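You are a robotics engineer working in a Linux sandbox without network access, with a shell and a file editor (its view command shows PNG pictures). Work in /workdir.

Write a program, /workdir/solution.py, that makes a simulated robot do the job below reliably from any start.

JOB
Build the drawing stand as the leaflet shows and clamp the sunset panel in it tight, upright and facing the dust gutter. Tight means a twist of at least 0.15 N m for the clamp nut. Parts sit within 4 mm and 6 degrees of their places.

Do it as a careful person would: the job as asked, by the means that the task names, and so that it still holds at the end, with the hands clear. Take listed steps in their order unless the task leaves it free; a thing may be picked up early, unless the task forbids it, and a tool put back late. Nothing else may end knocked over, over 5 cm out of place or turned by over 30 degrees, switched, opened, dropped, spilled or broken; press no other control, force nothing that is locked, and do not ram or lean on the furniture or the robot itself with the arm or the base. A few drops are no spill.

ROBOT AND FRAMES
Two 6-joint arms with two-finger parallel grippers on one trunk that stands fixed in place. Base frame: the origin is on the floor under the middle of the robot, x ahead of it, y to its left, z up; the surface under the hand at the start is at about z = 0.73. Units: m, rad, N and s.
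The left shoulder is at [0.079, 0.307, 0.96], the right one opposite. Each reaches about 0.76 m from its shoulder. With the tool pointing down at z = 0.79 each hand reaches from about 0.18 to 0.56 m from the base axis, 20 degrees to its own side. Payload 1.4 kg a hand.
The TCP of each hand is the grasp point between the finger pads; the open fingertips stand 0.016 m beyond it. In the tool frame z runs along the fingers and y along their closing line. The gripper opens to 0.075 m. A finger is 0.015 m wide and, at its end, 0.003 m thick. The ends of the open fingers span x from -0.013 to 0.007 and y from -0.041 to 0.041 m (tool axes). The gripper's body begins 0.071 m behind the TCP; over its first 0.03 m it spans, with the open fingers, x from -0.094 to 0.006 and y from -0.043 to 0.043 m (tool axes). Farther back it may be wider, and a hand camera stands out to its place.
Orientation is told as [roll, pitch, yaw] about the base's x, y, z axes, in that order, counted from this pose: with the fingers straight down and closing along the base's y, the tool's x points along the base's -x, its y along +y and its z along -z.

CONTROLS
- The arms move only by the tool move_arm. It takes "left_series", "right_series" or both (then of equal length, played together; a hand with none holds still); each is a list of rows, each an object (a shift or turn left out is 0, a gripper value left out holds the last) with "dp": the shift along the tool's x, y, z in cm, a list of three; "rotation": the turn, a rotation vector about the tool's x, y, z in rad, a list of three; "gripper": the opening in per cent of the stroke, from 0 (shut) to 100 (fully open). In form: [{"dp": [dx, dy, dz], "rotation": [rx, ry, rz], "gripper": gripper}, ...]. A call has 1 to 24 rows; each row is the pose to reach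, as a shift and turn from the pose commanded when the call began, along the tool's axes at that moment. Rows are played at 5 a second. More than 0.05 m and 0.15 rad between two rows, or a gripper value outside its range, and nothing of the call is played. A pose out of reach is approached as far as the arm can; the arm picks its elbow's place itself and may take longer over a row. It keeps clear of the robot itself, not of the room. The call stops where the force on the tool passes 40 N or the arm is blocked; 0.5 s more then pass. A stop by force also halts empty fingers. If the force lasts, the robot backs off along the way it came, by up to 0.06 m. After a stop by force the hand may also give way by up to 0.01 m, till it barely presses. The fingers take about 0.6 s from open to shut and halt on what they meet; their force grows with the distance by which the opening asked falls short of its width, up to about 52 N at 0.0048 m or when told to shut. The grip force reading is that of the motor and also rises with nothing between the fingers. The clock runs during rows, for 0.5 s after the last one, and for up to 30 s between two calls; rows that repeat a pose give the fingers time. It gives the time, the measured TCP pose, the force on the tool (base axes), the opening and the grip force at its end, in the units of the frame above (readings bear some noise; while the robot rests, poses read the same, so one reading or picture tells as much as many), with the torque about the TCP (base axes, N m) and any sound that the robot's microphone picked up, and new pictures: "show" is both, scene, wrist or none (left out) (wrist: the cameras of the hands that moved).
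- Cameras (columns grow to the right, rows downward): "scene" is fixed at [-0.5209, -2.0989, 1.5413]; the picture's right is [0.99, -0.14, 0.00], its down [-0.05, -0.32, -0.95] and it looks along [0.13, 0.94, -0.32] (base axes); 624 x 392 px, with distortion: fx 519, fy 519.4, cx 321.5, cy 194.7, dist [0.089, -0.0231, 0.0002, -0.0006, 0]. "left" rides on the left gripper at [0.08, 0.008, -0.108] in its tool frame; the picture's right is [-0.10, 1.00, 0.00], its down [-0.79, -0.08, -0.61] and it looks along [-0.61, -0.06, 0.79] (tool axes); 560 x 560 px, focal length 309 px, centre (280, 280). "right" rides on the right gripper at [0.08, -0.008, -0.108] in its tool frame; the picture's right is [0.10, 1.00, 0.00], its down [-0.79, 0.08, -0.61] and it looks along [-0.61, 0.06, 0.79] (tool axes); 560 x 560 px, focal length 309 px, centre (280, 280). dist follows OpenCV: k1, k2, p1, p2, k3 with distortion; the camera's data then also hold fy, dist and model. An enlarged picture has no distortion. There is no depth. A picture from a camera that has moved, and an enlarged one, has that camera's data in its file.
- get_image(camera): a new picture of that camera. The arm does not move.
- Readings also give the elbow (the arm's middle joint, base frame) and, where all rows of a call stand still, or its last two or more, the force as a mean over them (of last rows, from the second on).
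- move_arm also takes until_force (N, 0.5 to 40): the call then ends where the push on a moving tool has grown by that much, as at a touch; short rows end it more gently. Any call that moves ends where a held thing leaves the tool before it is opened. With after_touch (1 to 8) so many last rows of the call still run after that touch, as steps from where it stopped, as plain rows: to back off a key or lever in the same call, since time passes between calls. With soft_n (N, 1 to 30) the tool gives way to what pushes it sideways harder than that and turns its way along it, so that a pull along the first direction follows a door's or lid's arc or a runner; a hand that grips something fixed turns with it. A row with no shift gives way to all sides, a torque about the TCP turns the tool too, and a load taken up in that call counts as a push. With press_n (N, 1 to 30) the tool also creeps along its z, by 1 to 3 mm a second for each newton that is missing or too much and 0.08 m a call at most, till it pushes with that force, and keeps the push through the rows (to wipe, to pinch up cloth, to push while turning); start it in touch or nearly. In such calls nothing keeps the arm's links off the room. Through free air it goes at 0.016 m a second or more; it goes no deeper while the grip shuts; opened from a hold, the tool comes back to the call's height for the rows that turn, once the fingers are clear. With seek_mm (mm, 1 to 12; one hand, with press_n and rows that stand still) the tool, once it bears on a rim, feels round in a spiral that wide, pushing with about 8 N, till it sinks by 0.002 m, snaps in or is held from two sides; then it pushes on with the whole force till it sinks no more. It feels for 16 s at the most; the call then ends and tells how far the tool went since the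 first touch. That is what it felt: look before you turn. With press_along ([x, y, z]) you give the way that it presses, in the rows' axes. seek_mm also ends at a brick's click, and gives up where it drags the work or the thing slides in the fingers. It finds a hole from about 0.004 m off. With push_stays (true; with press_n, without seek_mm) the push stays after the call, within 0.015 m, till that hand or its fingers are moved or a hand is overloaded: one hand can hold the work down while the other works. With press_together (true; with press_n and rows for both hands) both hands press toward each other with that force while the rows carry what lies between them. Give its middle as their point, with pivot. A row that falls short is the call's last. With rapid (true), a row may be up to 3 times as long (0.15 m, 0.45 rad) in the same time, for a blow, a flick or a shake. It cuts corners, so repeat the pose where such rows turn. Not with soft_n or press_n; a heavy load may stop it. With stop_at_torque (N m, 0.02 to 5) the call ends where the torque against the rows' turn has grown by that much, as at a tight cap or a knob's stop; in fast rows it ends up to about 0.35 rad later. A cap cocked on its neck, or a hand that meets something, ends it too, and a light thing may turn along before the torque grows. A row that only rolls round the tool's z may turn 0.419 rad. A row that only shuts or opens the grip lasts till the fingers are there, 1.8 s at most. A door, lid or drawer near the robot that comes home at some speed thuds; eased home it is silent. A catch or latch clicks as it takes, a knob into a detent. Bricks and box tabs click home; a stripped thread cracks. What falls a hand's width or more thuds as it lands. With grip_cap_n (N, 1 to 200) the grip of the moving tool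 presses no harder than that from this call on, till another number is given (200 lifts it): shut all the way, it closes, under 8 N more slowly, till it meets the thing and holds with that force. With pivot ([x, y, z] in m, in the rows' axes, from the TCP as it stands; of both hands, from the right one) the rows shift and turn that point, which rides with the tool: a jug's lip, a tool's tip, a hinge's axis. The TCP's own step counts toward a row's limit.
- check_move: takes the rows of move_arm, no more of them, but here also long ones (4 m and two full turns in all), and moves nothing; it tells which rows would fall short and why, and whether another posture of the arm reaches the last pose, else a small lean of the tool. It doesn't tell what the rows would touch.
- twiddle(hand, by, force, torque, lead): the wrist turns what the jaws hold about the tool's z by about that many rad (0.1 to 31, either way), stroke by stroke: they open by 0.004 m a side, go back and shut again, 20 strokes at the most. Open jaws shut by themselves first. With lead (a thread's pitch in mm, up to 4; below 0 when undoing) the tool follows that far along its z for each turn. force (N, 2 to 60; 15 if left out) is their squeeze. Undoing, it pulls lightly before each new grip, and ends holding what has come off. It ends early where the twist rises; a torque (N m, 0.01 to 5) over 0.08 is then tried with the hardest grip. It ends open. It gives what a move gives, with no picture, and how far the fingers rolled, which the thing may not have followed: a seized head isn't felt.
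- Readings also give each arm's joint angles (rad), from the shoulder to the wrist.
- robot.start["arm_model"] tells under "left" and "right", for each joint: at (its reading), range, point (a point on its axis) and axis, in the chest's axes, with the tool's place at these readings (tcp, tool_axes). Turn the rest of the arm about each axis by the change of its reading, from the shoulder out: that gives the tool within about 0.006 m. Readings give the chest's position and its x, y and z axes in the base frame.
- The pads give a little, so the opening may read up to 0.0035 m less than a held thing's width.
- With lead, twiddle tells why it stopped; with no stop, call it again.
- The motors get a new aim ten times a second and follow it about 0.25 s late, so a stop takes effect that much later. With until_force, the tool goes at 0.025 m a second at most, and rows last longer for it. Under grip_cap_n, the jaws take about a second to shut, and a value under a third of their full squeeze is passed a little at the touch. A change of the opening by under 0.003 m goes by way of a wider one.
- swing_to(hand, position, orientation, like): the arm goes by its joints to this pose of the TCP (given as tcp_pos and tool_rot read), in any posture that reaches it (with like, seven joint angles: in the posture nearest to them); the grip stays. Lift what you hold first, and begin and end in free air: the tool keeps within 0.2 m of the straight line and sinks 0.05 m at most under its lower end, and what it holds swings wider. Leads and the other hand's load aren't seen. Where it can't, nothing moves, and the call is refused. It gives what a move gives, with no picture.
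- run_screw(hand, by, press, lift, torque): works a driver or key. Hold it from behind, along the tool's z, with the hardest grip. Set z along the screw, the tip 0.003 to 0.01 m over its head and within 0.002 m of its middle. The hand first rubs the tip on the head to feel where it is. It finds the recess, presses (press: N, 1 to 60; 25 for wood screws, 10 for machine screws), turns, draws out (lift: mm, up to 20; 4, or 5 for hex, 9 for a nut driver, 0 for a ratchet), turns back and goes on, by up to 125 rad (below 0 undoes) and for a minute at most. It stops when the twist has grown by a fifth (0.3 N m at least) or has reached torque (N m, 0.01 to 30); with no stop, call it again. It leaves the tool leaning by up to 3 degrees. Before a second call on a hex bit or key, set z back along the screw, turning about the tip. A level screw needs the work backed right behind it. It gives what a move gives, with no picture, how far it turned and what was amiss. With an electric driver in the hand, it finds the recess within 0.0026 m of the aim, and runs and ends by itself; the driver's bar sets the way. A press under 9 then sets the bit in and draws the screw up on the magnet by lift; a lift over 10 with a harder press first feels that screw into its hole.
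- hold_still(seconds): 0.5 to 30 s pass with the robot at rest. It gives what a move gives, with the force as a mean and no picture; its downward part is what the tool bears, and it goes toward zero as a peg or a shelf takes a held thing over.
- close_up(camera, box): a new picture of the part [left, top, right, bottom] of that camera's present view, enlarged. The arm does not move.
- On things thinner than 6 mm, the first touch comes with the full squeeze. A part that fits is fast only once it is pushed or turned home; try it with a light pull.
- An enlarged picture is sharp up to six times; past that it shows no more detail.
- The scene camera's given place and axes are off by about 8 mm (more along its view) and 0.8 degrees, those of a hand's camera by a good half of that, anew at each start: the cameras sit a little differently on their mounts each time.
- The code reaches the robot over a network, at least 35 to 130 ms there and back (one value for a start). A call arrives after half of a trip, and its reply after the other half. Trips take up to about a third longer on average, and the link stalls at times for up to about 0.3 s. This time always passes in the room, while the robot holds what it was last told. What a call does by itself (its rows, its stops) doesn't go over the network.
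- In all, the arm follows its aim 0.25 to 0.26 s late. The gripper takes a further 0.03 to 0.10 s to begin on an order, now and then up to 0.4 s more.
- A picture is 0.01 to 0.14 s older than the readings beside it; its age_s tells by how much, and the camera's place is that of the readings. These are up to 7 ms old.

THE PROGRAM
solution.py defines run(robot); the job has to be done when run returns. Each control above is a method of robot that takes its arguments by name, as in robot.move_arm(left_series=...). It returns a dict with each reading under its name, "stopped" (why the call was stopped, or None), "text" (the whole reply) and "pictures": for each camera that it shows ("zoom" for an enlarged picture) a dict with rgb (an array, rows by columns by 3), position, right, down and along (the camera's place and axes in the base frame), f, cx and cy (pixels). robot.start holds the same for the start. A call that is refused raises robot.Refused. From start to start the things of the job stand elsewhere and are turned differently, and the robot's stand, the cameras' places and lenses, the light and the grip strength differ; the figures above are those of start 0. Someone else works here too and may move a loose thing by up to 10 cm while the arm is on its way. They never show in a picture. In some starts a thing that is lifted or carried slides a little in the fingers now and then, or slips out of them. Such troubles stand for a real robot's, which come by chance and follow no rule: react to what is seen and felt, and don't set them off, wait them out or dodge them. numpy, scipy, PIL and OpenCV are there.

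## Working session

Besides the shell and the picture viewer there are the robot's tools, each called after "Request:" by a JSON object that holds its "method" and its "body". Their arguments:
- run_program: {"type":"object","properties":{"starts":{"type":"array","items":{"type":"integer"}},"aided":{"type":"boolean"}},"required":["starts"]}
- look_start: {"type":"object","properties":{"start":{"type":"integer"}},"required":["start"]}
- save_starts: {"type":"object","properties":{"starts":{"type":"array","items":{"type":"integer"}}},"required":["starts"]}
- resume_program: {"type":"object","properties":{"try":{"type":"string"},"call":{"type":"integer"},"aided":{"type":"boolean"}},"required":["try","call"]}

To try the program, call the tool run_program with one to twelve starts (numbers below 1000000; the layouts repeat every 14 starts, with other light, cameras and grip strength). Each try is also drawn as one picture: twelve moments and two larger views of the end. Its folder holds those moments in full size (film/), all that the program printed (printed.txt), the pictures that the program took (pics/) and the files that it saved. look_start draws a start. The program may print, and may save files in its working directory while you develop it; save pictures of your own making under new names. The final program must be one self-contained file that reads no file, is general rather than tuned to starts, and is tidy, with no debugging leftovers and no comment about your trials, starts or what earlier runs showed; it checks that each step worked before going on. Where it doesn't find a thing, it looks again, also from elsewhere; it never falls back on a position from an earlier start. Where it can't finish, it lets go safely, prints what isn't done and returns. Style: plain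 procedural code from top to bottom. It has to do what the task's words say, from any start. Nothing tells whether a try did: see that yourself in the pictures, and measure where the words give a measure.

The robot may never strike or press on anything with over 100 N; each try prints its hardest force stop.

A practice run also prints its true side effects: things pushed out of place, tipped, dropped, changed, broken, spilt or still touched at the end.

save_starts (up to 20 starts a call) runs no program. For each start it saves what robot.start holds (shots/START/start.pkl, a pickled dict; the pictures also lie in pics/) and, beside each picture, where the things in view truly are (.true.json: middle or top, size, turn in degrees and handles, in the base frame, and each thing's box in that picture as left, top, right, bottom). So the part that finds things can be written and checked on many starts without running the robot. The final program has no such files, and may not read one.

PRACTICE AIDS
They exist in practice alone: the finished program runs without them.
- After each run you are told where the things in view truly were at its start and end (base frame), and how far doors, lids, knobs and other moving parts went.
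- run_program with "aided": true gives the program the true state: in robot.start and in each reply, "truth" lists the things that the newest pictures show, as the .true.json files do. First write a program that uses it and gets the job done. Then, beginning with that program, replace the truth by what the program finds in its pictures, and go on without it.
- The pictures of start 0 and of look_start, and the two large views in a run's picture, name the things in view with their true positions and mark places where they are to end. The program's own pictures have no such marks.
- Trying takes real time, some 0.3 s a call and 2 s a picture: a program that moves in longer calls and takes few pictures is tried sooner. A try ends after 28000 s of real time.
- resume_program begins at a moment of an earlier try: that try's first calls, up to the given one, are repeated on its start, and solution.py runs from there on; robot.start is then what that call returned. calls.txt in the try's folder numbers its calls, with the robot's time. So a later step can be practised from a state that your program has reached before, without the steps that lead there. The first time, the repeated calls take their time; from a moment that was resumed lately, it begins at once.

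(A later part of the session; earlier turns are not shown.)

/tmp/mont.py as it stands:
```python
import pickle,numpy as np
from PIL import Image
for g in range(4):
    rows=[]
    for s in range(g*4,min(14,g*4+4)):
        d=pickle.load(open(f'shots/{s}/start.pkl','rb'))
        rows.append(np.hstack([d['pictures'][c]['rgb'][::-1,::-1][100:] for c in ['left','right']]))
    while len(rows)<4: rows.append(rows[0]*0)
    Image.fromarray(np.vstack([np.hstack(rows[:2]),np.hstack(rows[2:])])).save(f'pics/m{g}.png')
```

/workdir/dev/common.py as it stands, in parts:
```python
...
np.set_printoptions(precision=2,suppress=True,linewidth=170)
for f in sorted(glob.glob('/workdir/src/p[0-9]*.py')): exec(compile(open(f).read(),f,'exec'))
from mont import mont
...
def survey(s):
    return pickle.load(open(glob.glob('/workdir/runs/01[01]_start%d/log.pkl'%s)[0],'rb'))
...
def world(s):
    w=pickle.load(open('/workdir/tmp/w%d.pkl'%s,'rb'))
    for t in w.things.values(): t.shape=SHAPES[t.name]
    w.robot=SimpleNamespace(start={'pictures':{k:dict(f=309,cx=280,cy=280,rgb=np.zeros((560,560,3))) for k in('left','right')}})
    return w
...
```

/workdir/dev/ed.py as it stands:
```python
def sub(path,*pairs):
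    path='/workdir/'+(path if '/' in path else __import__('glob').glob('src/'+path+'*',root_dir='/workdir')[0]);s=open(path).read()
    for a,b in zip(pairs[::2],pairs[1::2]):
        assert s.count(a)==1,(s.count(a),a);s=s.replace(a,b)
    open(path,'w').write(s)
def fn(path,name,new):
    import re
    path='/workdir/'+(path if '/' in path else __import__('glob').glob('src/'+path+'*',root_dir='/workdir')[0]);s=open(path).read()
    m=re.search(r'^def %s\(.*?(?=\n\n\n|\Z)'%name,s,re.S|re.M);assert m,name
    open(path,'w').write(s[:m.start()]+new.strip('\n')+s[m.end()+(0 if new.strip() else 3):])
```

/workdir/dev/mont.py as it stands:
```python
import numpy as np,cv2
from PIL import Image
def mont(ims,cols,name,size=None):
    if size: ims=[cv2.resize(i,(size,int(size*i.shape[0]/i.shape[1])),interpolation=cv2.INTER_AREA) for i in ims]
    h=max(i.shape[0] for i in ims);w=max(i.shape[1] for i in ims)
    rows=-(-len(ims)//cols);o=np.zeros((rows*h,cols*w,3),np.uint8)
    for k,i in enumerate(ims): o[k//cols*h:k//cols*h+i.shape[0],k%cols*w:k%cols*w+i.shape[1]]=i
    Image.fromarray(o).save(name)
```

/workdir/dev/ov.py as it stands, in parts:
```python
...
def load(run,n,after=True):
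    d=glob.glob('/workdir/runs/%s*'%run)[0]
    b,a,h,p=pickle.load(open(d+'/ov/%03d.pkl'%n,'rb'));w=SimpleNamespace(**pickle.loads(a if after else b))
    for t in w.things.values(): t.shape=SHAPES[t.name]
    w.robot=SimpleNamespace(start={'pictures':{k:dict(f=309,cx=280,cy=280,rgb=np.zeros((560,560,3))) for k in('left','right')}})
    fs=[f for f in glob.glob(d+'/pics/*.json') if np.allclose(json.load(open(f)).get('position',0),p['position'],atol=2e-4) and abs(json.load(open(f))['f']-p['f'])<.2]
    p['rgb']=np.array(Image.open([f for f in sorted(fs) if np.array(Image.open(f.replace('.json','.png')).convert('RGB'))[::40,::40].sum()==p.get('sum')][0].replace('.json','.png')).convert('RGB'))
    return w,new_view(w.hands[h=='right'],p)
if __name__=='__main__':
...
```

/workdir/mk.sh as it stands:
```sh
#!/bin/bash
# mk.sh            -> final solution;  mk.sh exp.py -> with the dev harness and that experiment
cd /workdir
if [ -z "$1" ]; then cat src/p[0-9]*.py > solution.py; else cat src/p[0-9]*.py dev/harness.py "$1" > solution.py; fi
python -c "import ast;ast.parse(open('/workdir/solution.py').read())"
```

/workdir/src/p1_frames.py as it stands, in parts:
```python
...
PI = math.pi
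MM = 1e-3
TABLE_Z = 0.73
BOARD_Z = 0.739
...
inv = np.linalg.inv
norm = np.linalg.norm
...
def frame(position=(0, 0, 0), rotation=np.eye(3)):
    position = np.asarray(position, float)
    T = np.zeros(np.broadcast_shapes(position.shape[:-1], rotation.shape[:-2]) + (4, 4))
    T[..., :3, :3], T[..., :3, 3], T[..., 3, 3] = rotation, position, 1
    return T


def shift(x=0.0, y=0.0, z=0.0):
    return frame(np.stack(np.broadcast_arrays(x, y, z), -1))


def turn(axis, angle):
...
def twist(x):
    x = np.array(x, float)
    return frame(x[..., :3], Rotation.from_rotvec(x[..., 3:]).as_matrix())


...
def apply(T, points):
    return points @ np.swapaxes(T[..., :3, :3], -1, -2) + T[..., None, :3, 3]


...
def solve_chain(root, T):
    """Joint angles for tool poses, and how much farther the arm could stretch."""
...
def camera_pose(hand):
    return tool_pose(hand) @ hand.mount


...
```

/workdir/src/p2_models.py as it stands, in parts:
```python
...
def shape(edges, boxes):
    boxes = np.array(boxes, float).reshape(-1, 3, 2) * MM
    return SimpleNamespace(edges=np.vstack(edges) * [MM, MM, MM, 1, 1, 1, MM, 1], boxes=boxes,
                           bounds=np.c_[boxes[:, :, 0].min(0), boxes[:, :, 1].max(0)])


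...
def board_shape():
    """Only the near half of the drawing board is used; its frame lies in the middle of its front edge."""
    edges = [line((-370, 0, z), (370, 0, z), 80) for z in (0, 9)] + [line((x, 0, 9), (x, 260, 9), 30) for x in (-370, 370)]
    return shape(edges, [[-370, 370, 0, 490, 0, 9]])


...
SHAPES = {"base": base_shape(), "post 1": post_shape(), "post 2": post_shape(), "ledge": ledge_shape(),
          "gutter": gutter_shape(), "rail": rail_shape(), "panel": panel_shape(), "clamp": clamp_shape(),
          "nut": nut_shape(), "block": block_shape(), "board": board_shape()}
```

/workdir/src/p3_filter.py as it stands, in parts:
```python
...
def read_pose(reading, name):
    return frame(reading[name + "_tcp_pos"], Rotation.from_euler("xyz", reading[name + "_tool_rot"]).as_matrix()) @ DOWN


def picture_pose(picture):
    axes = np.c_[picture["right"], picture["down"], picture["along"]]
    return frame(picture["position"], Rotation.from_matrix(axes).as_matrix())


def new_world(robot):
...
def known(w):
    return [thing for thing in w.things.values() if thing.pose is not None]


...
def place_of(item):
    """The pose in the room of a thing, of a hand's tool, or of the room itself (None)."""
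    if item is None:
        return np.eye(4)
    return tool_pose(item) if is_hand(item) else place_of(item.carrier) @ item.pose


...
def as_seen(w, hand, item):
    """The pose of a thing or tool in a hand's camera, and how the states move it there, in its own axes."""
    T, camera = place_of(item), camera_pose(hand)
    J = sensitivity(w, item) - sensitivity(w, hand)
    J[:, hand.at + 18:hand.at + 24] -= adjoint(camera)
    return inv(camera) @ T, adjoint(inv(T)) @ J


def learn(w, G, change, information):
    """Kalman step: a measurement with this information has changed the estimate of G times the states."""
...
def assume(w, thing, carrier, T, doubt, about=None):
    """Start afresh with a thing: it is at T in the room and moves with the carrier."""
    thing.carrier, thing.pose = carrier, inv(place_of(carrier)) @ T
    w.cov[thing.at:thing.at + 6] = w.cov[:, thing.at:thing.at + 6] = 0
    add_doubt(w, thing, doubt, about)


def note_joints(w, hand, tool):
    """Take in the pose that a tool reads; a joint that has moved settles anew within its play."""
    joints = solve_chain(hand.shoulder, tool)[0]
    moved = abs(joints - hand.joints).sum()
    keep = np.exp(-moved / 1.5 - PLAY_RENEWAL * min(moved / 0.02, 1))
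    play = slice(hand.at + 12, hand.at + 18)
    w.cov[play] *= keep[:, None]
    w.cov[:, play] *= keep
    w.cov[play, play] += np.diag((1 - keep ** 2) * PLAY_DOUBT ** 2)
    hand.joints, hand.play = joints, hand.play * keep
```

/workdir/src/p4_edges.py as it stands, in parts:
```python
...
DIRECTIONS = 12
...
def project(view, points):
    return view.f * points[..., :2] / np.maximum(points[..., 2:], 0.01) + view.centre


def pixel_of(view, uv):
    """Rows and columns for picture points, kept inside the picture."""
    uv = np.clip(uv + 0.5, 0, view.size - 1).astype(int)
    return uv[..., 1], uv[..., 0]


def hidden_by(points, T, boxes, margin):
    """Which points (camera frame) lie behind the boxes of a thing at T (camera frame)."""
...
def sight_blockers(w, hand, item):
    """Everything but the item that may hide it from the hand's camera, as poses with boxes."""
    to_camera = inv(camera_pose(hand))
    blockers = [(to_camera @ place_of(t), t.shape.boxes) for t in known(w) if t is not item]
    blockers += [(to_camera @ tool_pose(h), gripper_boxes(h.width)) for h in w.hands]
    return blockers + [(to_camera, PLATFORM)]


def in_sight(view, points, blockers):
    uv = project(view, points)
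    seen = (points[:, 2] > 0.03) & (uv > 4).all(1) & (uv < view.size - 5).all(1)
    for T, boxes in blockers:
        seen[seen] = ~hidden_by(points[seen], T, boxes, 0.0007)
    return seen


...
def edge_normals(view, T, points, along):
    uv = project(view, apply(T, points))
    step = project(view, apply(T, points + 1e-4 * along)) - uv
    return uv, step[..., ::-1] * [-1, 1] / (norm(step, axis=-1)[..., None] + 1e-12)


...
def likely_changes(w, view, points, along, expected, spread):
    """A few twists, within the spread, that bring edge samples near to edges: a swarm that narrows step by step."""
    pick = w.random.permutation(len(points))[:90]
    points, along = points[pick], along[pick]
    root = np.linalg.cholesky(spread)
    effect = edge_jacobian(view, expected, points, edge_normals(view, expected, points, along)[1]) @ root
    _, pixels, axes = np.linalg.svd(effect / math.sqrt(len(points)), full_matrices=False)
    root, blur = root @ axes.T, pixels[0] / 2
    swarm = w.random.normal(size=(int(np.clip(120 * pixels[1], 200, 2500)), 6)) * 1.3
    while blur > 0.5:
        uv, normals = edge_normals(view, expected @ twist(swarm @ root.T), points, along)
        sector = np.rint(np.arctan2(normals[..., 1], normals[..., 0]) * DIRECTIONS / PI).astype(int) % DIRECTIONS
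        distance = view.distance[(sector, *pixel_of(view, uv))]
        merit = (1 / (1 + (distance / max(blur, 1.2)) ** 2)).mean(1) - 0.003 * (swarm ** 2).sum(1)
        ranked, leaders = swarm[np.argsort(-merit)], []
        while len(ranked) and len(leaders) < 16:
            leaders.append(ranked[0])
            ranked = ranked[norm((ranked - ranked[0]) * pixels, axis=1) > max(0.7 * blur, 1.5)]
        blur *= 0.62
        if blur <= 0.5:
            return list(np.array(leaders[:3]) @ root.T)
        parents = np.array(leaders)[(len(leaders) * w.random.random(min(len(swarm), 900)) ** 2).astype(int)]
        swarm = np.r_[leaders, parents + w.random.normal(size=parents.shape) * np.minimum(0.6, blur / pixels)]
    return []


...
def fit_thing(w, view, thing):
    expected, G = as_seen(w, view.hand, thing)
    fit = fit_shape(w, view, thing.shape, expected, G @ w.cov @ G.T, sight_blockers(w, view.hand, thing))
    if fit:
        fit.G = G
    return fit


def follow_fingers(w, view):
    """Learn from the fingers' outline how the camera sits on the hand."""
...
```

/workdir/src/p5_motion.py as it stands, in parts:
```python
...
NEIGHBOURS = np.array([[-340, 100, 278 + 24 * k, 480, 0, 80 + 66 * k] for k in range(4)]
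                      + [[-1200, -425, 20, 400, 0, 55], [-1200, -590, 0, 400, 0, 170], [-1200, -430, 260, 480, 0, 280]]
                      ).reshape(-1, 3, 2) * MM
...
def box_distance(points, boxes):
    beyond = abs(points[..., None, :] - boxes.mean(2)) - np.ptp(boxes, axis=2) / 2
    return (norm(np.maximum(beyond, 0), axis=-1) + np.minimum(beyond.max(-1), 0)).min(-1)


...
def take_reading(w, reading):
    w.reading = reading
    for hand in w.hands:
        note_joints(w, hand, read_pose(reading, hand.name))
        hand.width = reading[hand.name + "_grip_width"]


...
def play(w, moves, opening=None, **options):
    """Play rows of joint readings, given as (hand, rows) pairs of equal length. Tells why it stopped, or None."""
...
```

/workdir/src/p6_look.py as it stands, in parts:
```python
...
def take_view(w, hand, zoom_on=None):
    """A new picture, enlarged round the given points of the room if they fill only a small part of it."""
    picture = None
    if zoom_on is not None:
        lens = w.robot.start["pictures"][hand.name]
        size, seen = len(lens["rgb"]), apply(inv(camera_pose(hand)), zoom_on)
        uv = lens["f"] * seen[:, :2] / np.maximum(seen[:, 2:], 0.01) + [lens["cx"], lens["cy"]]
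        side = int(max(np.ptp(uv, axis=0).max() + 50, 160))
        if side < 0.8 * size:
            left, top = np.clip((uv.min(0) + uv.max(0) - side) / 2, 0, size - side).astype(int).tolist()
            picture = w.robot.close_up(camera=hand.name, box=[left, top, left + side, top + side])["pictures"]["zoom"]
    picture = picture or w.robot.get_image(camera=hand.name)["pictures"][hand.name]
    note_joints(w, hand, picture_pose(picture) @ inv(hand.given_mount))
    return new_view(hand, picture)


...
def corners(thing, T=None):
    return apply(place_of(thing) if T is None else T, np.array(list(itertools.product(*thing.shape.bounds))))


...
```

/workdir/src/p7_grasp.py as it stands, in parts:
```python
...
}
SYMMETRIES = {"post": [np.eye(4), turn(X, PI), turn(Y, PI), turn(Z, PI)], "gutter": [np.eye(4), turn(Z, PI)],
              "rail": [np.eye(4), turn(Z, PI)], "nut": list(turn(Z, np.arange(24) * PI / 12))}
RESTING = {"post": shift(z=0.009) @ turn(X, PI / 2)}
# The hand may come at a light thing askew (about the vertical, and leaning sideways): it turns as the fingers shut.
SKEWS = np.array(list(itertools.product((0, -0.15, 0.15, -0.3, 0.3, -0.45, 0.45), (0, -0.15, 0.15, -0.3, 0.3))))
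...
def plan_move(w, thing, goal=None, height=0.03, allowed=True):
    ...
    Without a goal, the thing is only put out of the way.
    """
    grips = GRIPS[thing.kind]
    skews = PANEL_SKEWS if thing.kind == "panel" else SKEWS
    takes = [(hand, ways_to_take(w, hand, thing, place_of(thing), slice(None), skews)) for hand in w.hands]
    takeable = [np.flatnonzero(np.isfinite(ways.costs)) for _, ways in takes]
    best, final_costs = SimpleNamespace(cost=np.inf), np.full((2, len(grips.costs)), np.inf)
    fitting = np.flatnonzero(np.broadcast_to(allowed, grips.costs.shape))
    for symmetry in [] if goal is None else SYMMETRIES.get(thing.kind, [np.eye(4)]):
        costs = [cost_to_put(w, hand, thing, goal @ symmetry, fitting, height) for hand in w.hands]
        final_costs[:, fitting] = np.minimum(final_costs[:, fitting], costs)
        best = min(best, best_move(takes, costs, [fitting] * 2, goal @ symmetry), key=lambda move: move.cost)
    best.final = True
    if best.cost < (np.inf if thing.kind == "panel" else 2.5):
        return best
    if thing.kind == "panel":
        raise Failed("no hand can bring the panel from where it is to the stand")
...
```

View /workdir/tmp/a.png

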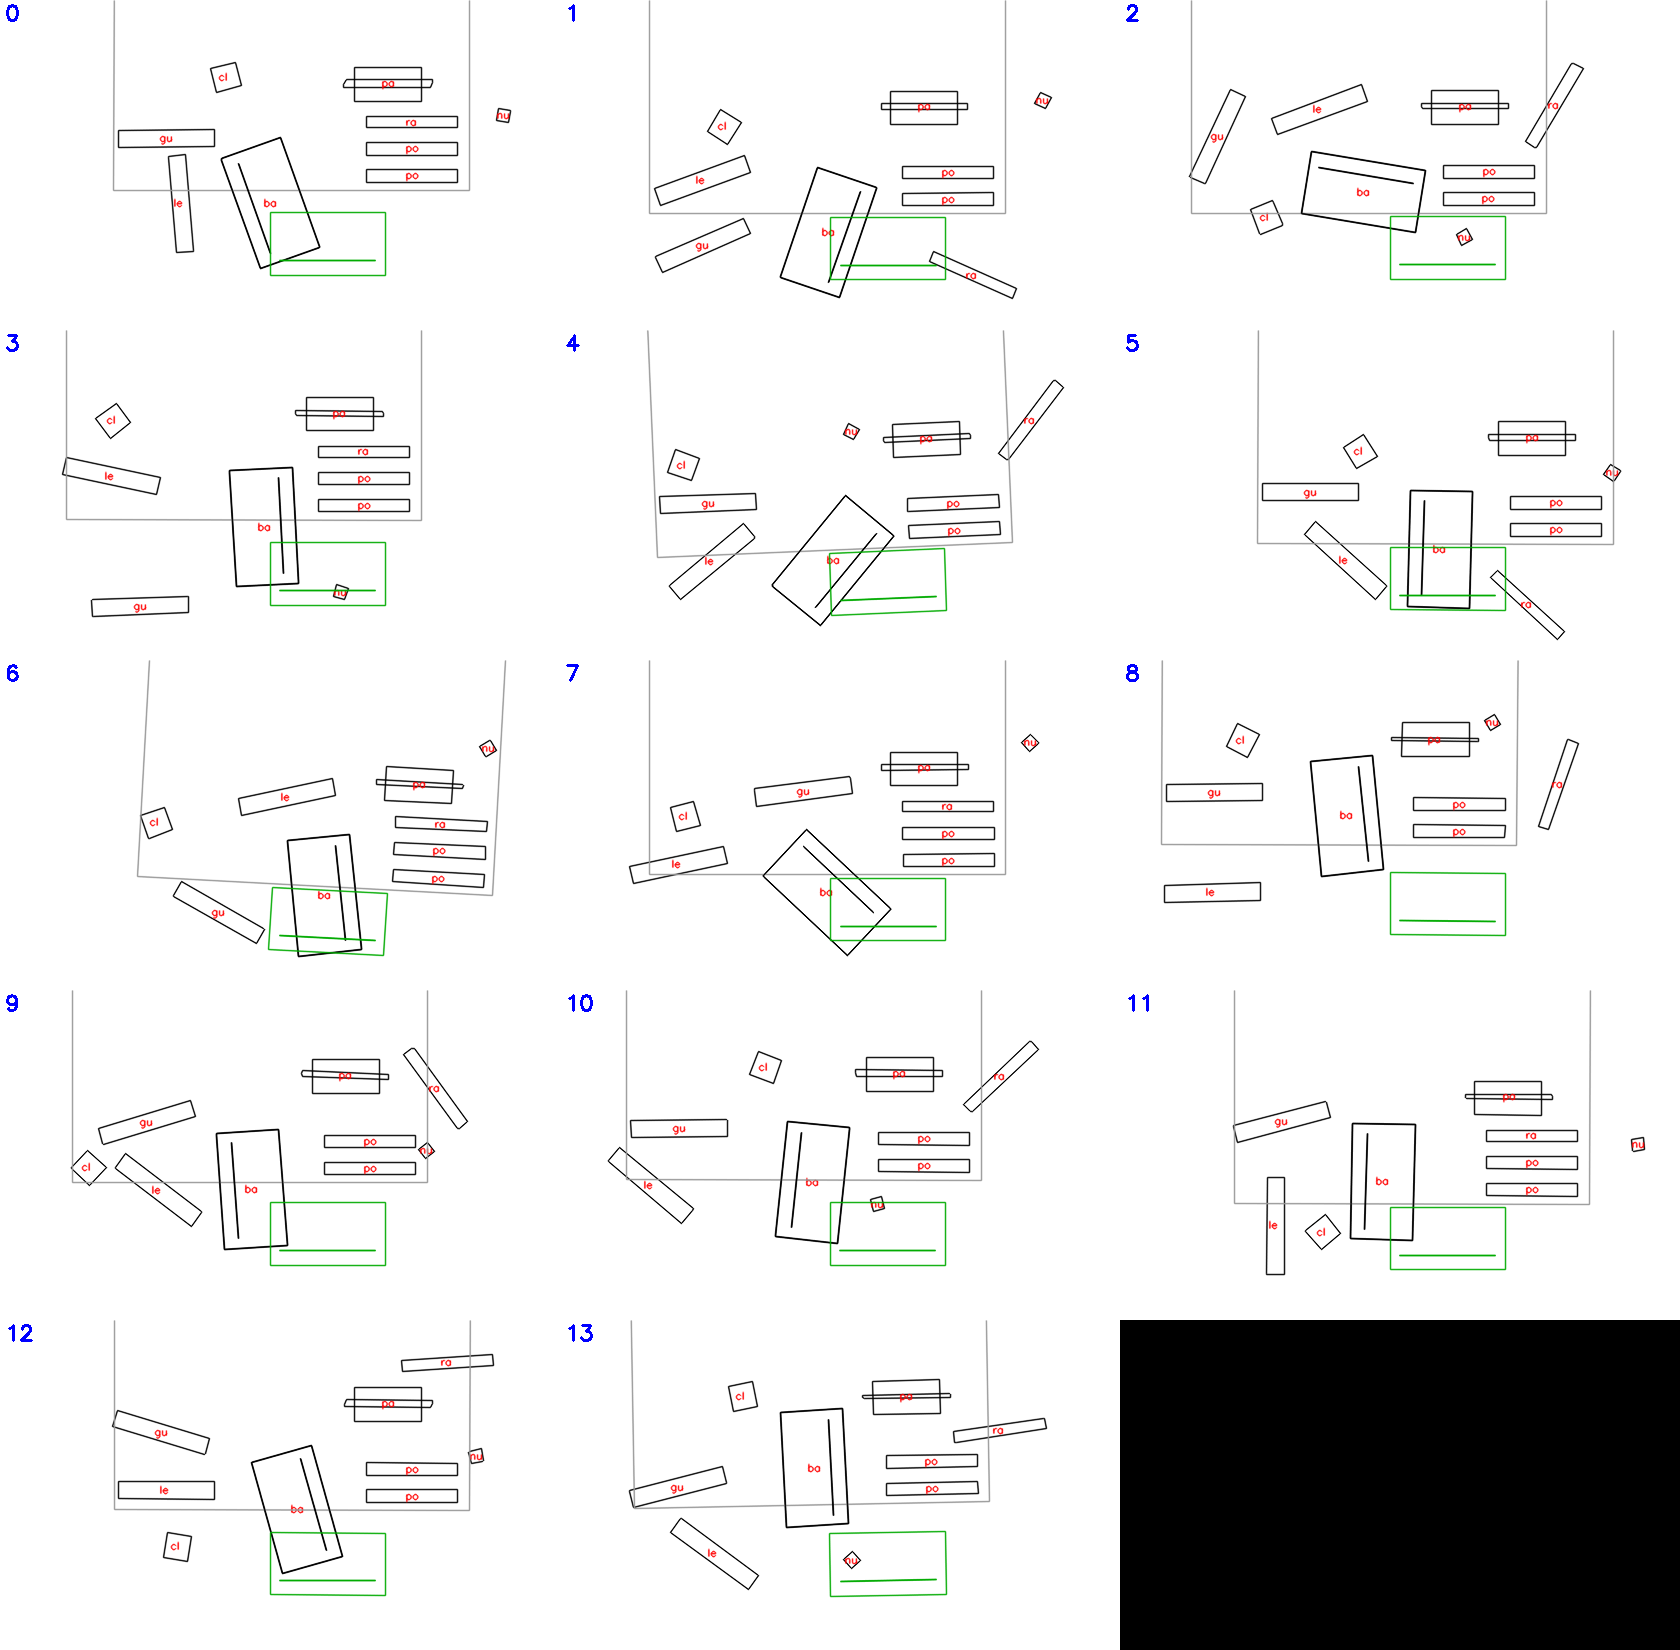

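```bash
cd /workdir/dev; grep -h ' mv ' ../runs/025_start0/dev.txt | sed -n '7,8p;36,38p' | cut -c1-120; cat t_w.py; python - <<'EOF'
from common import *
L=survey(0);print(type(L),len(L));
x=L[0] if isinstance(L,list) else L
print(type(x), list(x.keys()) if isinstance(x,dict) else [type(a) for a in x]);print([type(a) for a in L[1]] if not isinstance(L[1],dict) else L[1].keys())
print(cv2.__version__)
EOF
cat t_track.py | head -14
```

```text
269  mv r1 p[ 603.  -301.5  806.1] F[ 4.8 -2.1 -0.6] M[-0.16, 0.05, -0.01] w5.4 g52   
270  mv r6 p[ 595.9 -323.7  843.9] F[ 1.4 -0.5 -2.3] M[-0.08, 0.01, 0.0] w5.4 g52   
316  mv l8 p[361.8 -93.7 965.3] F[ 0.9 -1.5  0.6] M[0.03, 0.01, -0.02] w52.5 g52   
317  mv l8 p[362.1 -93.  963.8] F[ 1.7 -0.1  0.6] M[0.02, -0.03, 0.02] w52.5 g53   
320  mv l24 p[361.5 -92.2 954.9] F[ 1.9 -0.6  0.3] M[0.02, 0.01, -0.01] w52.5 g52   
from common import *
np.set_printoptions(precision=1,suppress=True,linewidth=220)
d=glob.glob('/workdir/runs/%s*'%sys.argv[1])[0]
for f in sorted(glob.glob(d+'/ov/*.pkl')):
    n=int(f[-7:-4])
    if not int(sys.argv[2])<=n<=int(sys.argv[3]): continue
    b,a,h,p=pickle.load(open(f,'rb'));w=SimpleNamespace(**pickle.loads(a))
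    print(n,h[0],*['%s %s %s'%(k,place_of(w.things[k])[:3,3]*1e3,place_of(w.things[k])[:2,2]*1e3) for k in sys.argv[4:]],untwist(inv(w.hands[0].shoulder)@w.hands[0].root)*1e3)
<class 'tuple'> 2
<class 'tuple'> [<class 'dict'>, <class 'list'>]
[<class 'tuple'>, <class 'tuple'>, <class 'tuple'>, <class 'tuple'>, <class 'tuple'>, <class 'tuple'>, <class 'tuple'>, <class 'tuple'>, <class 'tuple'>, <class 'tuple'>, <class 'tuple'>, <class 'tuple'>]
4.12.0
from common import *
def go(s,verbose=True):
    start,log=survey(s);w=new_world(SimpleNamespace(start=start));tp=truth_poses(start['truth'])
    for n,T in tp.items():
        d=[.003,.003,.003,.07,.07,.02]
        if n in('board','block'): d=[.003,.003,.0003,.001,.001,.02]
        assume(w,w.things[n],None,T,d)
    ims=[]
    for h,r,p in log:
        hand=w.hands[h=='right']
        for k in w.hands: note_joints(w,k,read_pose(r,k.name) if k is not hand else picture_pose(p)@inv(hand.given_mount))
        t0=time.time();v=new_view(hand,p);f=follow_fingers(w,v);txt='%s f%.2f/%.0f'%(h[0],f.share,f.surprise)
        for t in known(w):
            f=fit_thing(w,v,t)
```

```bash
cd /workdir; sed -i 's#^cd /workdir#cd /workdir; export LC_ALL=C#; s#src/p\[0-9\]\*#src/[pq][0-9]*#g' mk.sh; sed -i 's#src/p\[0-9\]\*#src/[pq][0-9]*#' dev/common.py
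cat > src/p6z_find.py <<'EOF'
# ---------------------------------------------------------------- finding things

WORK_AREA = np.array([[0.17, 0.8], [-0.7, 0.62]])
RESTING = {"post": shift(z=0.009) @ turn(X, PI / 2), "panel": shift(z=0.008)}
# The range of log(red / blue) and of log(green / blue), over that of the surroundings.
COLOURS = {"gutter": [[-0.8, 0.3], [-0.8, 0.2]], "nut": [[0.3, 5], [0.45, 5]],
           "board": [[-0.5, 0.5], [-0.5, 0.5]], "panel": [[-5, 5], [-5, 5]]}
WOOD = [[0.3, 2.5], [0.1, 1.3]]


def rested(w, thing, poses):
    """Poses on the table, raised where they lie on the drawing board and tilted where they lie across its edge."""
    board = w.things["board"]
    if board.pose is None:
        return poses if thing is board else shift(z=0.008) @ poses
    local = inv(board.pose) @ poses
    outward = np.array([[0, -1, 0], [1, 0, 0], [-1, 0, 0]])
    beyond = corners(thing, local) @ outward.T - [0, 0.37, 0.37]
    side = beyond.mean(1).argmax(1)
    beyond = beyond[np.arange(len(poses)), :, side]
    near, far, step = beyond.min(1), beyond.max(1), BOARD_Z - TABLE_Z
    angle = np.where((near < 0) & (near + far > 0), np.arctan2(step, far), 0)
    edge = frame(outward[side] * [0.37, 0, 0])
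    tilt = twist(np.c_[0 * local[:, :3, 3], angle[:, None] * np.cross([0, 0, 1], outward[side])])
    return board.pose @ shift(z=step * (near < 0)) @ edge @ tilt @ inv(edge) @ local


def plain_edges(form, lying):
    """The edge samples of a shape in a resting pose that can be seen from most sides."""
    eyes = inv(turn(Z, np.arange(8) * PI / 4 + 0.3) @ shift(0.4, 0, 0.5)) @ lying
    hidden = [hidden_by(apply(T, form.edges[:, :3]), T, form.boxes, -0.0001) for T in eyes]
    return form.edges[(np.mean(hidden, 0) < 0.3) & (form.edges[:, 6] == 0)]


def edge_support(view, camera, edges, poses, blur):
    """How well edge samples, at each of these poses in the room, lie on edges that run their way and not across it."""
    uv, normals = edge_normals(view, inv(camera) @ poses, edges[:, :3], edges[:, 3:6])
    pixels, sector = pixel_of(view, uv), sector_of(normals)
    seen = (abs(uv - view.size / 2) < view.size / 2 - 2).all(-1) & view.free[pixels]
    along, across = (1 / (1 + (view.distance[(k % DIRECTIONS, *pixels)] / (4 * blur)) ** 2) for k in (sector, sector + DIRECTIONS // 2))
    return ((along - 0.35 * across) * seen).sum(-1) / (seen.sum(-1) + 0.25 * len(edges))


def guesses(w, view, thing, lying, count):
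    """Likely resting poses of a thing in one view, with their support.

    Edge samples of the thing are laid on edge pixels at random, and the best of these poses are improved.
    """
    camera, edges = camera_pose(view.hand), plain_edges(thing.shape, lying)
    points, along = apply(lying, edges[:, :3]), edges[:, 3:6] @ lying[:3, :3].T
    sample = w.random.choice(np.flatnonzero(abs(along[:, 2]) < 0.3), count)
    pixel = view.edge_pixels[w.random.integers(len(view.edge_pixels), size=count)]
    rays = np.insert((pixel - view.centre) / view.f, 2, 1, -1) @ camera[:3, :3].T
    drop = camera[2, 3] - TABLE_Z - points[sample, 2] - 0.006 * (thing.kind != "board")
    spots = camera[:3, 3] + rays * drop[:, None, None] / np.maximum(-rays[..., 2:], 0.01)
    way = spots[:, 1] - spots[:, 0]
    yaw = np.arctan2(way[:, 1], way[:, 0]) - np.arctan2(along[sample, 1], along[sample, 0]) + PI * w.random.integers(2, size=count)
    places = shift(*spots[:, 0, :2].T, TABLE_Z) @ turn(Z, yaw) @ shift(*-points[sample, :2].T)
    places = places[((places[:, :2, 3] > WORK_AREA[:, 0]) & (places[:, :2, 3] < WORK_AREA[:, 1])).all(1)]
    size = norm(np.ptp(thing.shape.bounds, axis=1))
    for blur, keep, samples in ((4, 30, 36), (3, 14, 50), (2, 6, 70), (1.5, 3, 100)):
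        if len(places) == 0:
            return []
        poses = rested(w, thing, places @ lying)
        support = edge_support(view, camera, w.random.permutation(edges)[:samples], poses, blur)
        ranked, best = np.argsort(-support), []
        while len(ranked) and len(best) < keep:
            best.append(ranked[0])
            ranked = ranked[norm((places[ranked] - places[ranked[0]])[:, :2] * [size / 3, 0, 0, 1], axis=(1, 2)) > 0.012]
        jitter = w.random.normal(size=(40, len(best), 6)) * blur * MM * [1, 1, 0, 0, 0, 2 / size]
        places = (places[best] @ twist(jitter * np.linspace(0, 1.5, 40)[:, None, None])).reshape(-1, 4, 4)
    return list(zip(support[best], poses[best]))


def colour_fits(w, view, thing):
    """Whether the middle of the thing has the right colour in a view."""
    inside = thing.shape.bounds.mean(1) + w.random.uniform(-0.36, 0.36, (80, 3)) * np.ptp(thing.shape.bounds, axis=1)
    points = apply(as_seen(w, view.hand, thing)[0], inside)
    points = points[in_sight(view, points, sight_blockers(w, view.hand, thing))]
    if len(points) < 8:
        return False
    logs = np.log(view.picture["rgb"][pixel_of(view, project(view, points))] + 4.0)
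    low, high = np.transpose(COLOURS.get(thing.kind, WOOD))
    tints = logs[:, :2] - logs[:, 2:] - view.tint
    return ((tints > low) & (tints < high)).all(1).mean() > 0.45


def recall(w, view):
    """Set the arms, in thought, as they stood when a view was taken."""
    for hand, joints in zip(w.hands, view.postures):
        note_joints(w, hand, joints)


def evidence(w, thing, views):
    """Follow a guess through the views, the first being the one that it came from. Tells how well they bear it out."""
    total, coloured = 0, []
    for view in views:
        recall(w, view)
        fit = fit_thing(w, view, thing)
        if fit and fit.count >= 25:
            total += (fit.merit - 0.42) * min(fit.count / len(thing.shape.edges), 0.5) * 2
            if fit.share > 0.55 and fit.support > 0.25 and fit.surprise < 30:
                learn(w, fit.G, fit.change, fit.information)
                coloured.append(colour_fits(w, view, thing))
        if total <= 0 or not coloured:
            return 0
    return total * min(2 * np.mean(coloured), 1)


def imagined(w):
    """A copy of the world to try a guess in."""
    return copy.deepcopy(w, {id(part): part for part in (w.robot, w.reading, w.random, *SHAPES.values())})


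def find(w, thing, views, lyings=None, doubt=0.008, count=3000):
    """Search the views for a thing that rests on the table or the board. Tells whether it was found."""
    thing.pose, thing.carrier, found, tried = None, None, [], []
    for view in views:
        recall(w, view)
        for lying in lyings or [RESTING.get(thing.kind, np.eye(4))]:
            found += [(*guess, view) for guess in guesses(w, view, thing, lying, count)]
    tilt = 0.001 if thing.kind in ("board", "block") else 0.06
    doubt = [doubt, doubt, 0.05 * tilt + 0.0003, tilt, tilt, 0.06]
    for support, T, view in sorted(found, key=lambda guess: -guess[0]):
        place = corners(thing, T).mean(0)
        taken = [box_distance(apply(inv(place_of(t)), place), t.shape.bounds[None]) < 0.004 for t in known(w) if t.kind not in ("board", "panel")]
        if len(tried) == 8 or (any(taken) and thing.kind != "board") or sum(abs(T - t.pose).max() < 0.1 and norm(place - t.place) < 0.02 for t in tried) > 1:
            continue
        trial = imagined(w)
        seen = [SimpleNamespace(**{**vars(v), "hand": trial.hands[v.hand is w.hands[1]]}) for v in sorted(views, key=lambda v: (v is not view, v.hand is not view.hand))]
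        assume(trial, trial.things[thing.name], None, T, doubt)
        tried.append(SimpleNamespace(pose=T, place=place, world=trial, weight=evidence(trial, trial.things[thing.name], seen), support=support))
    best = max(tried, key=lambda t: t.weight, default=None)
    w.tried = tried
    if best and best.weight > 0.3:
        adopt(w, best.world)
    return thing.pose is not None


EOF
```

```text
(no output)
```

```bash
cd /workdir/dev; python - <<'EOF'
from ed import *
fn('p6z','imagined','')
fn('p6z','recall','')
fn('p6z','find','''
def find(w, thing, views, lyings=None, doubt=0.008, count=3000):
    """Search the views for a thing that rests on the table or the board. Tells whether it was found."""
    thing.pose, thing.carrier, found, tried = None, None, [], []
    before, postures = snapshot(w), [hand.joints for hand in w.hands]
    for view in views:
        recall(w, view.postures)
        mark_open_ground(w, view)
        for lying in lyings or [RESTING.get(thing.kind, np.eye(4))]:
            found += [(*guess, view) for guess in guesses(w, view, thing, lying, count)]
    tilt = 0.001 if thing.kind in ("board", "block") else 0.06
    for support, T, view in sorted(found, key=lambda guess: -guess[0]):
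        if len(tried) < 8 and sum(pose_distance(thing, T, other[2]) < 0.015 for other in tried) < 1:
            roll_back(w, before)
            assume(w, thing, None, T, [doubt, doubt, 0.05 * tilt + 0.0003, tilt, tilt, 0.06])
            weight = evidence(w, thing, sorted(views, key=lambda v: (v is not view, v.hand is not view.hand)))
            tried.append((weight, snapshot(w), T, support, place_of(thing)))
    weight, state, *_ = max(tried, key=lambda trial: trial[0], default=(0, before))
    roll_back(w, state if weight > 0.3 else before)
    recall(w, postures)
    w.tried = tried
    return thing.pose is not None
''')
sub('p6z','recall(w, view)\n','recall(w, view.postures)\n',
'''def edge_support(''','''def pose_distance(thing, A, B):
    """About how far the ends of a thing lie apart in two poses, minding that it may be symmetric."""
    lever = np.r_[np.ptp(thing.shape.bounds, axis=1) / 2, 1]
    return np.min([norm((A - B @ same) * lever, axis=(-1, -2)) for same in SYMMETRIES[thing.kind]], 0)


def mark_open_ground(w, view):
    """Note the pixels of a view that show the work area and nothing known yet, and the edge pixels among them."""
    camera, board = camera_pose(view.hand), w.things["board"]
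    blockers = sight_blockers(w, view.hand, board) + ([] if board.pose is None else [(inv(camera) @ board.pose, NEIGHBOURS)])
    grid = np.stack(np.meshgrid(*[np.arange(3.5, view.size, 8)] * 2), -1)
    spots = on_level(view, camera, grid.reshape(-1, 2), BOARD_Z)
    free = in_sight(view, apply(inv(camera), spots), blockers) & (box_distance(spots[:, :2], WORK_AREA[None]) < 0.15)
    view.free = cv2.resize(free.reshape(grid.shape[:2]).astype(np.uint8), (view.size, view.size)) > 0
    view.free_edges = view.edge_pixels[view.free[pixel_of(view, view.edge_pixels[:, 0])]]


def on_level(view, camera, uv, height):
    """Where the rays through picture points come down to this height."""
    rays = np.insert((uv - view.centre) / view.f, 2, 1, -1) @ camera[:3, :3].T
    return camera[:3, 3] + rays * (camera[2, 3] - height) / np.maximum(-rays[..., 2:], 0.01)


def edge_support(''',
'''    pixel = view.edge_pixels[w.random.integers(len(view.edge_pixels), size=count)]
    rays = np.insert((pixel - view.centre) / view.f, 2, 1, -1) @ camera[:3, :3].T
    drop = camera[2, 3] - TABLE_Z - points[sample, 2] - 0.006 * (thing.kind != "board")
    spots = camera[:3, 3] + rays * drop[:, None, None] / np.maximum(-rays[..., 2:], 0.01)
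''','''    heights = points[sample, 2, None, None] + (TABLE_Z if thing.kind == "board" else BOARD_Z - 0.003)
    spots = on_level(view, camera, w.random.choice(view.free_edges, count), heights)
''',
'''ranked = ranked[norm((places[ranked] - places[ranked[0]])[:, :2] * [size / 3, 0, 0, 1], axis=(1, 2)) > 0.012]''',
'''ranked = ranked[pose_distance(thing, poses[ranked], poses[ranked[0]]) > 0.012]''','np.argsort(-support), []','np.argsort(-support)[:400], []',
'''        for lying in lyings or [RESTING.get(thing.kind, np.eye(4))]:
            found += [(*guess, view) for guess in guesses(w, view, thing, lying, count)]''',
'''        for lying in (lyings or [RESTING.get(thing.kind, np.eye(4))]) * (len(view.free_edges) > 0):
            found += [(*guess, view) for guess in guesses(w, view, thing, lying, count)]''',
'RESTING = {"post": shift(z=0.009) @ turn(X, PI / 2), "panel": shift(z=0.008)}\n','')
s=open('../src/p7_grasp.py').read();a=s.index('SYMMETRIES = ');b=s.index('# The hand may come')
sub('p7',s[a:b],'','SYMMETRIES.get(thing.kind, [np.eye(4)])','SYMMETRIES[thing.kind]')
sub('p9','SYMMETRIES.get(thing.kind, [np.eye(4)])','SYMMETRIES[thing.kind]')
sub('p2','''"board": board_shape()}
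''','''"board": board_shape()}
# The turns that leave a thing as it was, and how the things rest that do not lie on their underside.
SYMMETRIES = {kind: turn(Z, np.arange(count) * 2 * PI / count) for kind, count in
              dict(base=1, ledge=1, gutter=2, rail=2, panel=1, clamp=1, nut=24, block=2, board=1).items()}
SYMMETRIES["post"] = np.array([np.eye(4), turn(X, PI), turn(Y, PI), turn(Z, PI)])
RESTING = {"post": shift(z=0.009) @ turn(X, PI / 2), "panel": shift(z=0.008)}
''')
sub('p3','''def note_joints(w, hand, tool):
    """Take in the pose that a tool reads; a joint that has moved settles anew within its play."""
    joints = solve_chain(hand.shoulder, tool)[0]
''','''def note_joints(w, hand, joints):
    """Take in an arm's joint readings; a joint that has moved settles anew within its play."""
''','''hand.play * keep

''','''hand.play * keep


def recall(w, postures):
    """Set the arms, in thought only, to these joint readings."""
    for hand, joints in zip(w.hands, postures):
        note_joints(w, hand, joints)


def snapshot(w):
    return w.cov.copy(), [(item, dict(vars(item))) for item in (*w.hands, *w.things.values())]


def roll_back(w, state):
    w.cov = state[0].copy()
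    for item, values in state[1]:
        vars(item).update(values)

''')
sub('p5','note_joints(w, hand, read_pose(reading, hand.name))','note_joints(w, hand, solve_chain(hand.shoulder, read_pose(reading, hand.name))[0])')
sub('p6_','''note_joints(w, hand, picture_pose(picture) @ inv(hand.given_mount))
    return new_view(hand, picture)''','''note_joints(w, hand, solve_chain(hand.shoulder, picture_pose(picture) @ inv(hand.given_mount))[0])
    return new_view(w, hand, picture)''')
fn('p4','new_view','''
def new_view(w, hand, picture):
    """Gradients and edge pixels of a picture and, for each direction, the distance (quarter pixels) to such an edge."""
    light = cv2.GaussianBlur((picture["rgb"].astype(np.float32) / 255) ** 2.2, (0, 0), 0.7)
    gx, gy = (cv2.Scharr(351 * (light + 0.004) ** 0.227, -1, k, 1 - k) / 2 for k in (1, 0))
    edge = cv2.Canny(gx.astype(np.int16), gy.astype(np.int16), 40, 70, L2gradient=True) > 0
    angle = np.arctan2(*(cv2.blur(product.sum(2), (3, 3)) for product in (2 * gx * gy, gx * gx - gy * gy))) / 2
    distance = []
    for k in range(DIRECTIONS):
        alike = edge & (abs((angle * DIRECTIONS / PI - k + DIRECTIONS / 2) % DIRECTIONS - DIRECTIONS / 2) < 1.2)
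        distance.append(np.minimum(4 * cv2.distanceTransform((~alike).astype(np.uint8), cv2.DIST_L2, 3), 255))
    pixels = np.argwhere(edge)[:, ::-1]
    return SimpleNamespace(hand=hand, postures=[h.joints for h in w.hands], picture=picture, f=picture["f"], size=len(light),
                           centre=np.array([picture["cx"], picture["cy"]]) - 0.5, distance=np.array(distance, np.uint8),
                           edge_pixels=np.stack([pixels, pixels + np.c_[-np.sin(angle[edge]), np.cos(angle[edge])]], 1),
                           gradients=[cv2.Scharr(light, -1, k, 1 - k) / 32 for k in (1, 0)],
                           gain=80 * (cv2.GaussianBlur(light, (0, 0), 1.5) + 0.004) ** -0.773,
                           tint=np.median(tints(picture["rgb"][::8, ::8]), (0, 1)))


def tints(rgb):
    """The logarithms of red and of green over blue."""
    return np.log((rgb[..., :2] + 4.0) / (rgb[..., 2:] + 4.0))


def sector_of(normals):
    return np.rint(np.arctan2(normals[..., 1], normals[..., 0]) * DIRECTIONS / PI).astype(int) % DIRECTIONS
''')
sub('p4','''        sector = np.rint(np.arctan2(normals[..., 1], normals[..., 0]) * DIRECTIONS / PI).astype(int) % DIRECTIONS
        distance = view.distance[(sector, *pixel_of(view, uv))]
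''','''        distance = view.distance[(sector_of(normals), *pixel_of(view, uv))] / 4
''')
sub('dev/ov.py','new_view(w.hands','new_view(w,w.hands')
EOF
cat > t_find.py <<'EOF'
from common import *
cv2.setNumThreads(1)
def views_of(s):
    start,log=survey(s);w=new_world(SimpleNamespace(start=start));V=[]
    for h,r,p in log:
        hand=w.hands[h=='right']
        for k in w.hands: note_joints(w,k,solve_chain(k.shoulder,read_pose(r,k.name) if k is not hand else picture_pose(p)@inv(hand.given_mount))[0])
        V.append(new_view(w,hand,p))
        if sum(v.hand is hand for v in V)==1: follow_fingers(w,V[-1])
    return w,V
def err(w0,t,T):
    return min(pose_distance(t,T,place_of(u)) for u in w0.things.values() if u.kind==t.kind)*1e3
if __name__=='__main__':
  for s in map(int,sys.argv[1:]):
    w,V=views_of(s);w0=world(s);print('start',s)
    for n in ['base','board','panel','block','ledge','gutter','rail','post 1','post 2','clamp','nut']:
        t0=time.time();t=w.things[n];ok=find(w,t,V,doubt=.04 if n=='base' else .008)
        print('  %-6s'%n,'%4.0f'%err(w0,t,t.pose) if ok else 'NONE','%.1fs'%(time.time()-t0),*['(%.2f %.1f %.0f>%.0f)'%(x[3],x[0],err(w0,t,x[2]),err(w0,t,x[4])) for x in w.tried],flush=True)
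EOF
export OMP_NUM_THREADS=1; python t_find.py 0 1 > ../tmp/a.txt 2>&1 & python t_find.py 2 3; wait; cat ../tmp/a.txt
```

```text
start 2
start 0
Traceback (most recent call last):
  File "/workdir/dev/t_find.py", line 17, in <module>
    t0=time.time();t=w.things[n];ok=find(w,t,V,doubt=.04 if n=='base' else .008)
                                    ~~~~^^^^^^^^^^^^^^^^^^^^^^^^^^^^^^^^^^^^^^^^
  File "/workdir/src/p6z_find.py", line 132, in find
    found += [(*guess, view) for guess in guesses(w, view, thing, lying, count)]
                                          ~~~~~~~^^^^^^^^^^^^^^^^^^^^^^^^^^^^^^
  File "/workdir/src/p6z_find.py", line 91, in guesses
    places = (places[best] @ twist(jitter * np.linspace(0, 1.5, 40)[:, None, None])).reshape(-1, 4, 4)
                             ~~~~~^^^^^^^^^^^^^^^^^^^^^^^^^^^^^^^^^^^^^^^^^^^^^^^^^
  File "/workdir/src/p1_frames.py", line 53, in twist
    return frame(x[..., :3], Rotation.from_rotvec(x[..., 3:]).as_matrix())
                             ~~~~~~~~~~~~~~~~~~~~^^^^^^^^^^^^
  File "scipy/spatial/transform/_rotation.pyx", line 1280, in scipy.spatial.transform._rotation.Rotation.from_rotvec
ValueError: Expected `rot_vec` to have shape (3,) or (N, 3), got (40, 30, 3)Traceback (most recent call last):
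  File "/workdir/dev/t_find.py", line 17, in <module>
    t0=time.time();t=w.things[n];ok=find(w,t,V,doubt=.04 if n=='base' else .008)
                                    ~~~~^^^^^^^^^^^^^^^^^^^^^^^^^^^^^^^^^^^^^^^^
  File "/workdir/src/p6z_find.py", line 132, in find
    found += [(*guess, view) for guess in guesses(w, view, thing, lying, count)]
                                          ~~~~~~~^^^^^^^^^^^^^^^^^^^^^^^^^^^^^^
  File "/workdir/src/p6z_find.py", line 91, in guesses
    places = (places[best] @ twist(jitter * np.linspace(0, 1.5, 40)[:, None, None])).reshape(-1, 4, 4)
                             ~~~~~^^^^^^^^^^^^^^^^^^^^^^^^^^^^^^^^^^^^^^^^^^^^^^^^^
  File "/workdir/src/p1_frames.py", line 53, in twist
    return frame(x[..., :3], Rotation.from_rotvec(x[..., 3:]).as_matrix())
                             ~~~~~~~~~~~~~~~~~~~~^^^^^^^^^^^^
  File "scipy/spatial/transform/_rotation.pyx", line 1280, in scipy.spatial.transform._rotation.Rotation.from_rotvec
ValueError: Expected `rot_vec` to have shape (3,) or (N, 3), got (40, 30, 3)
```

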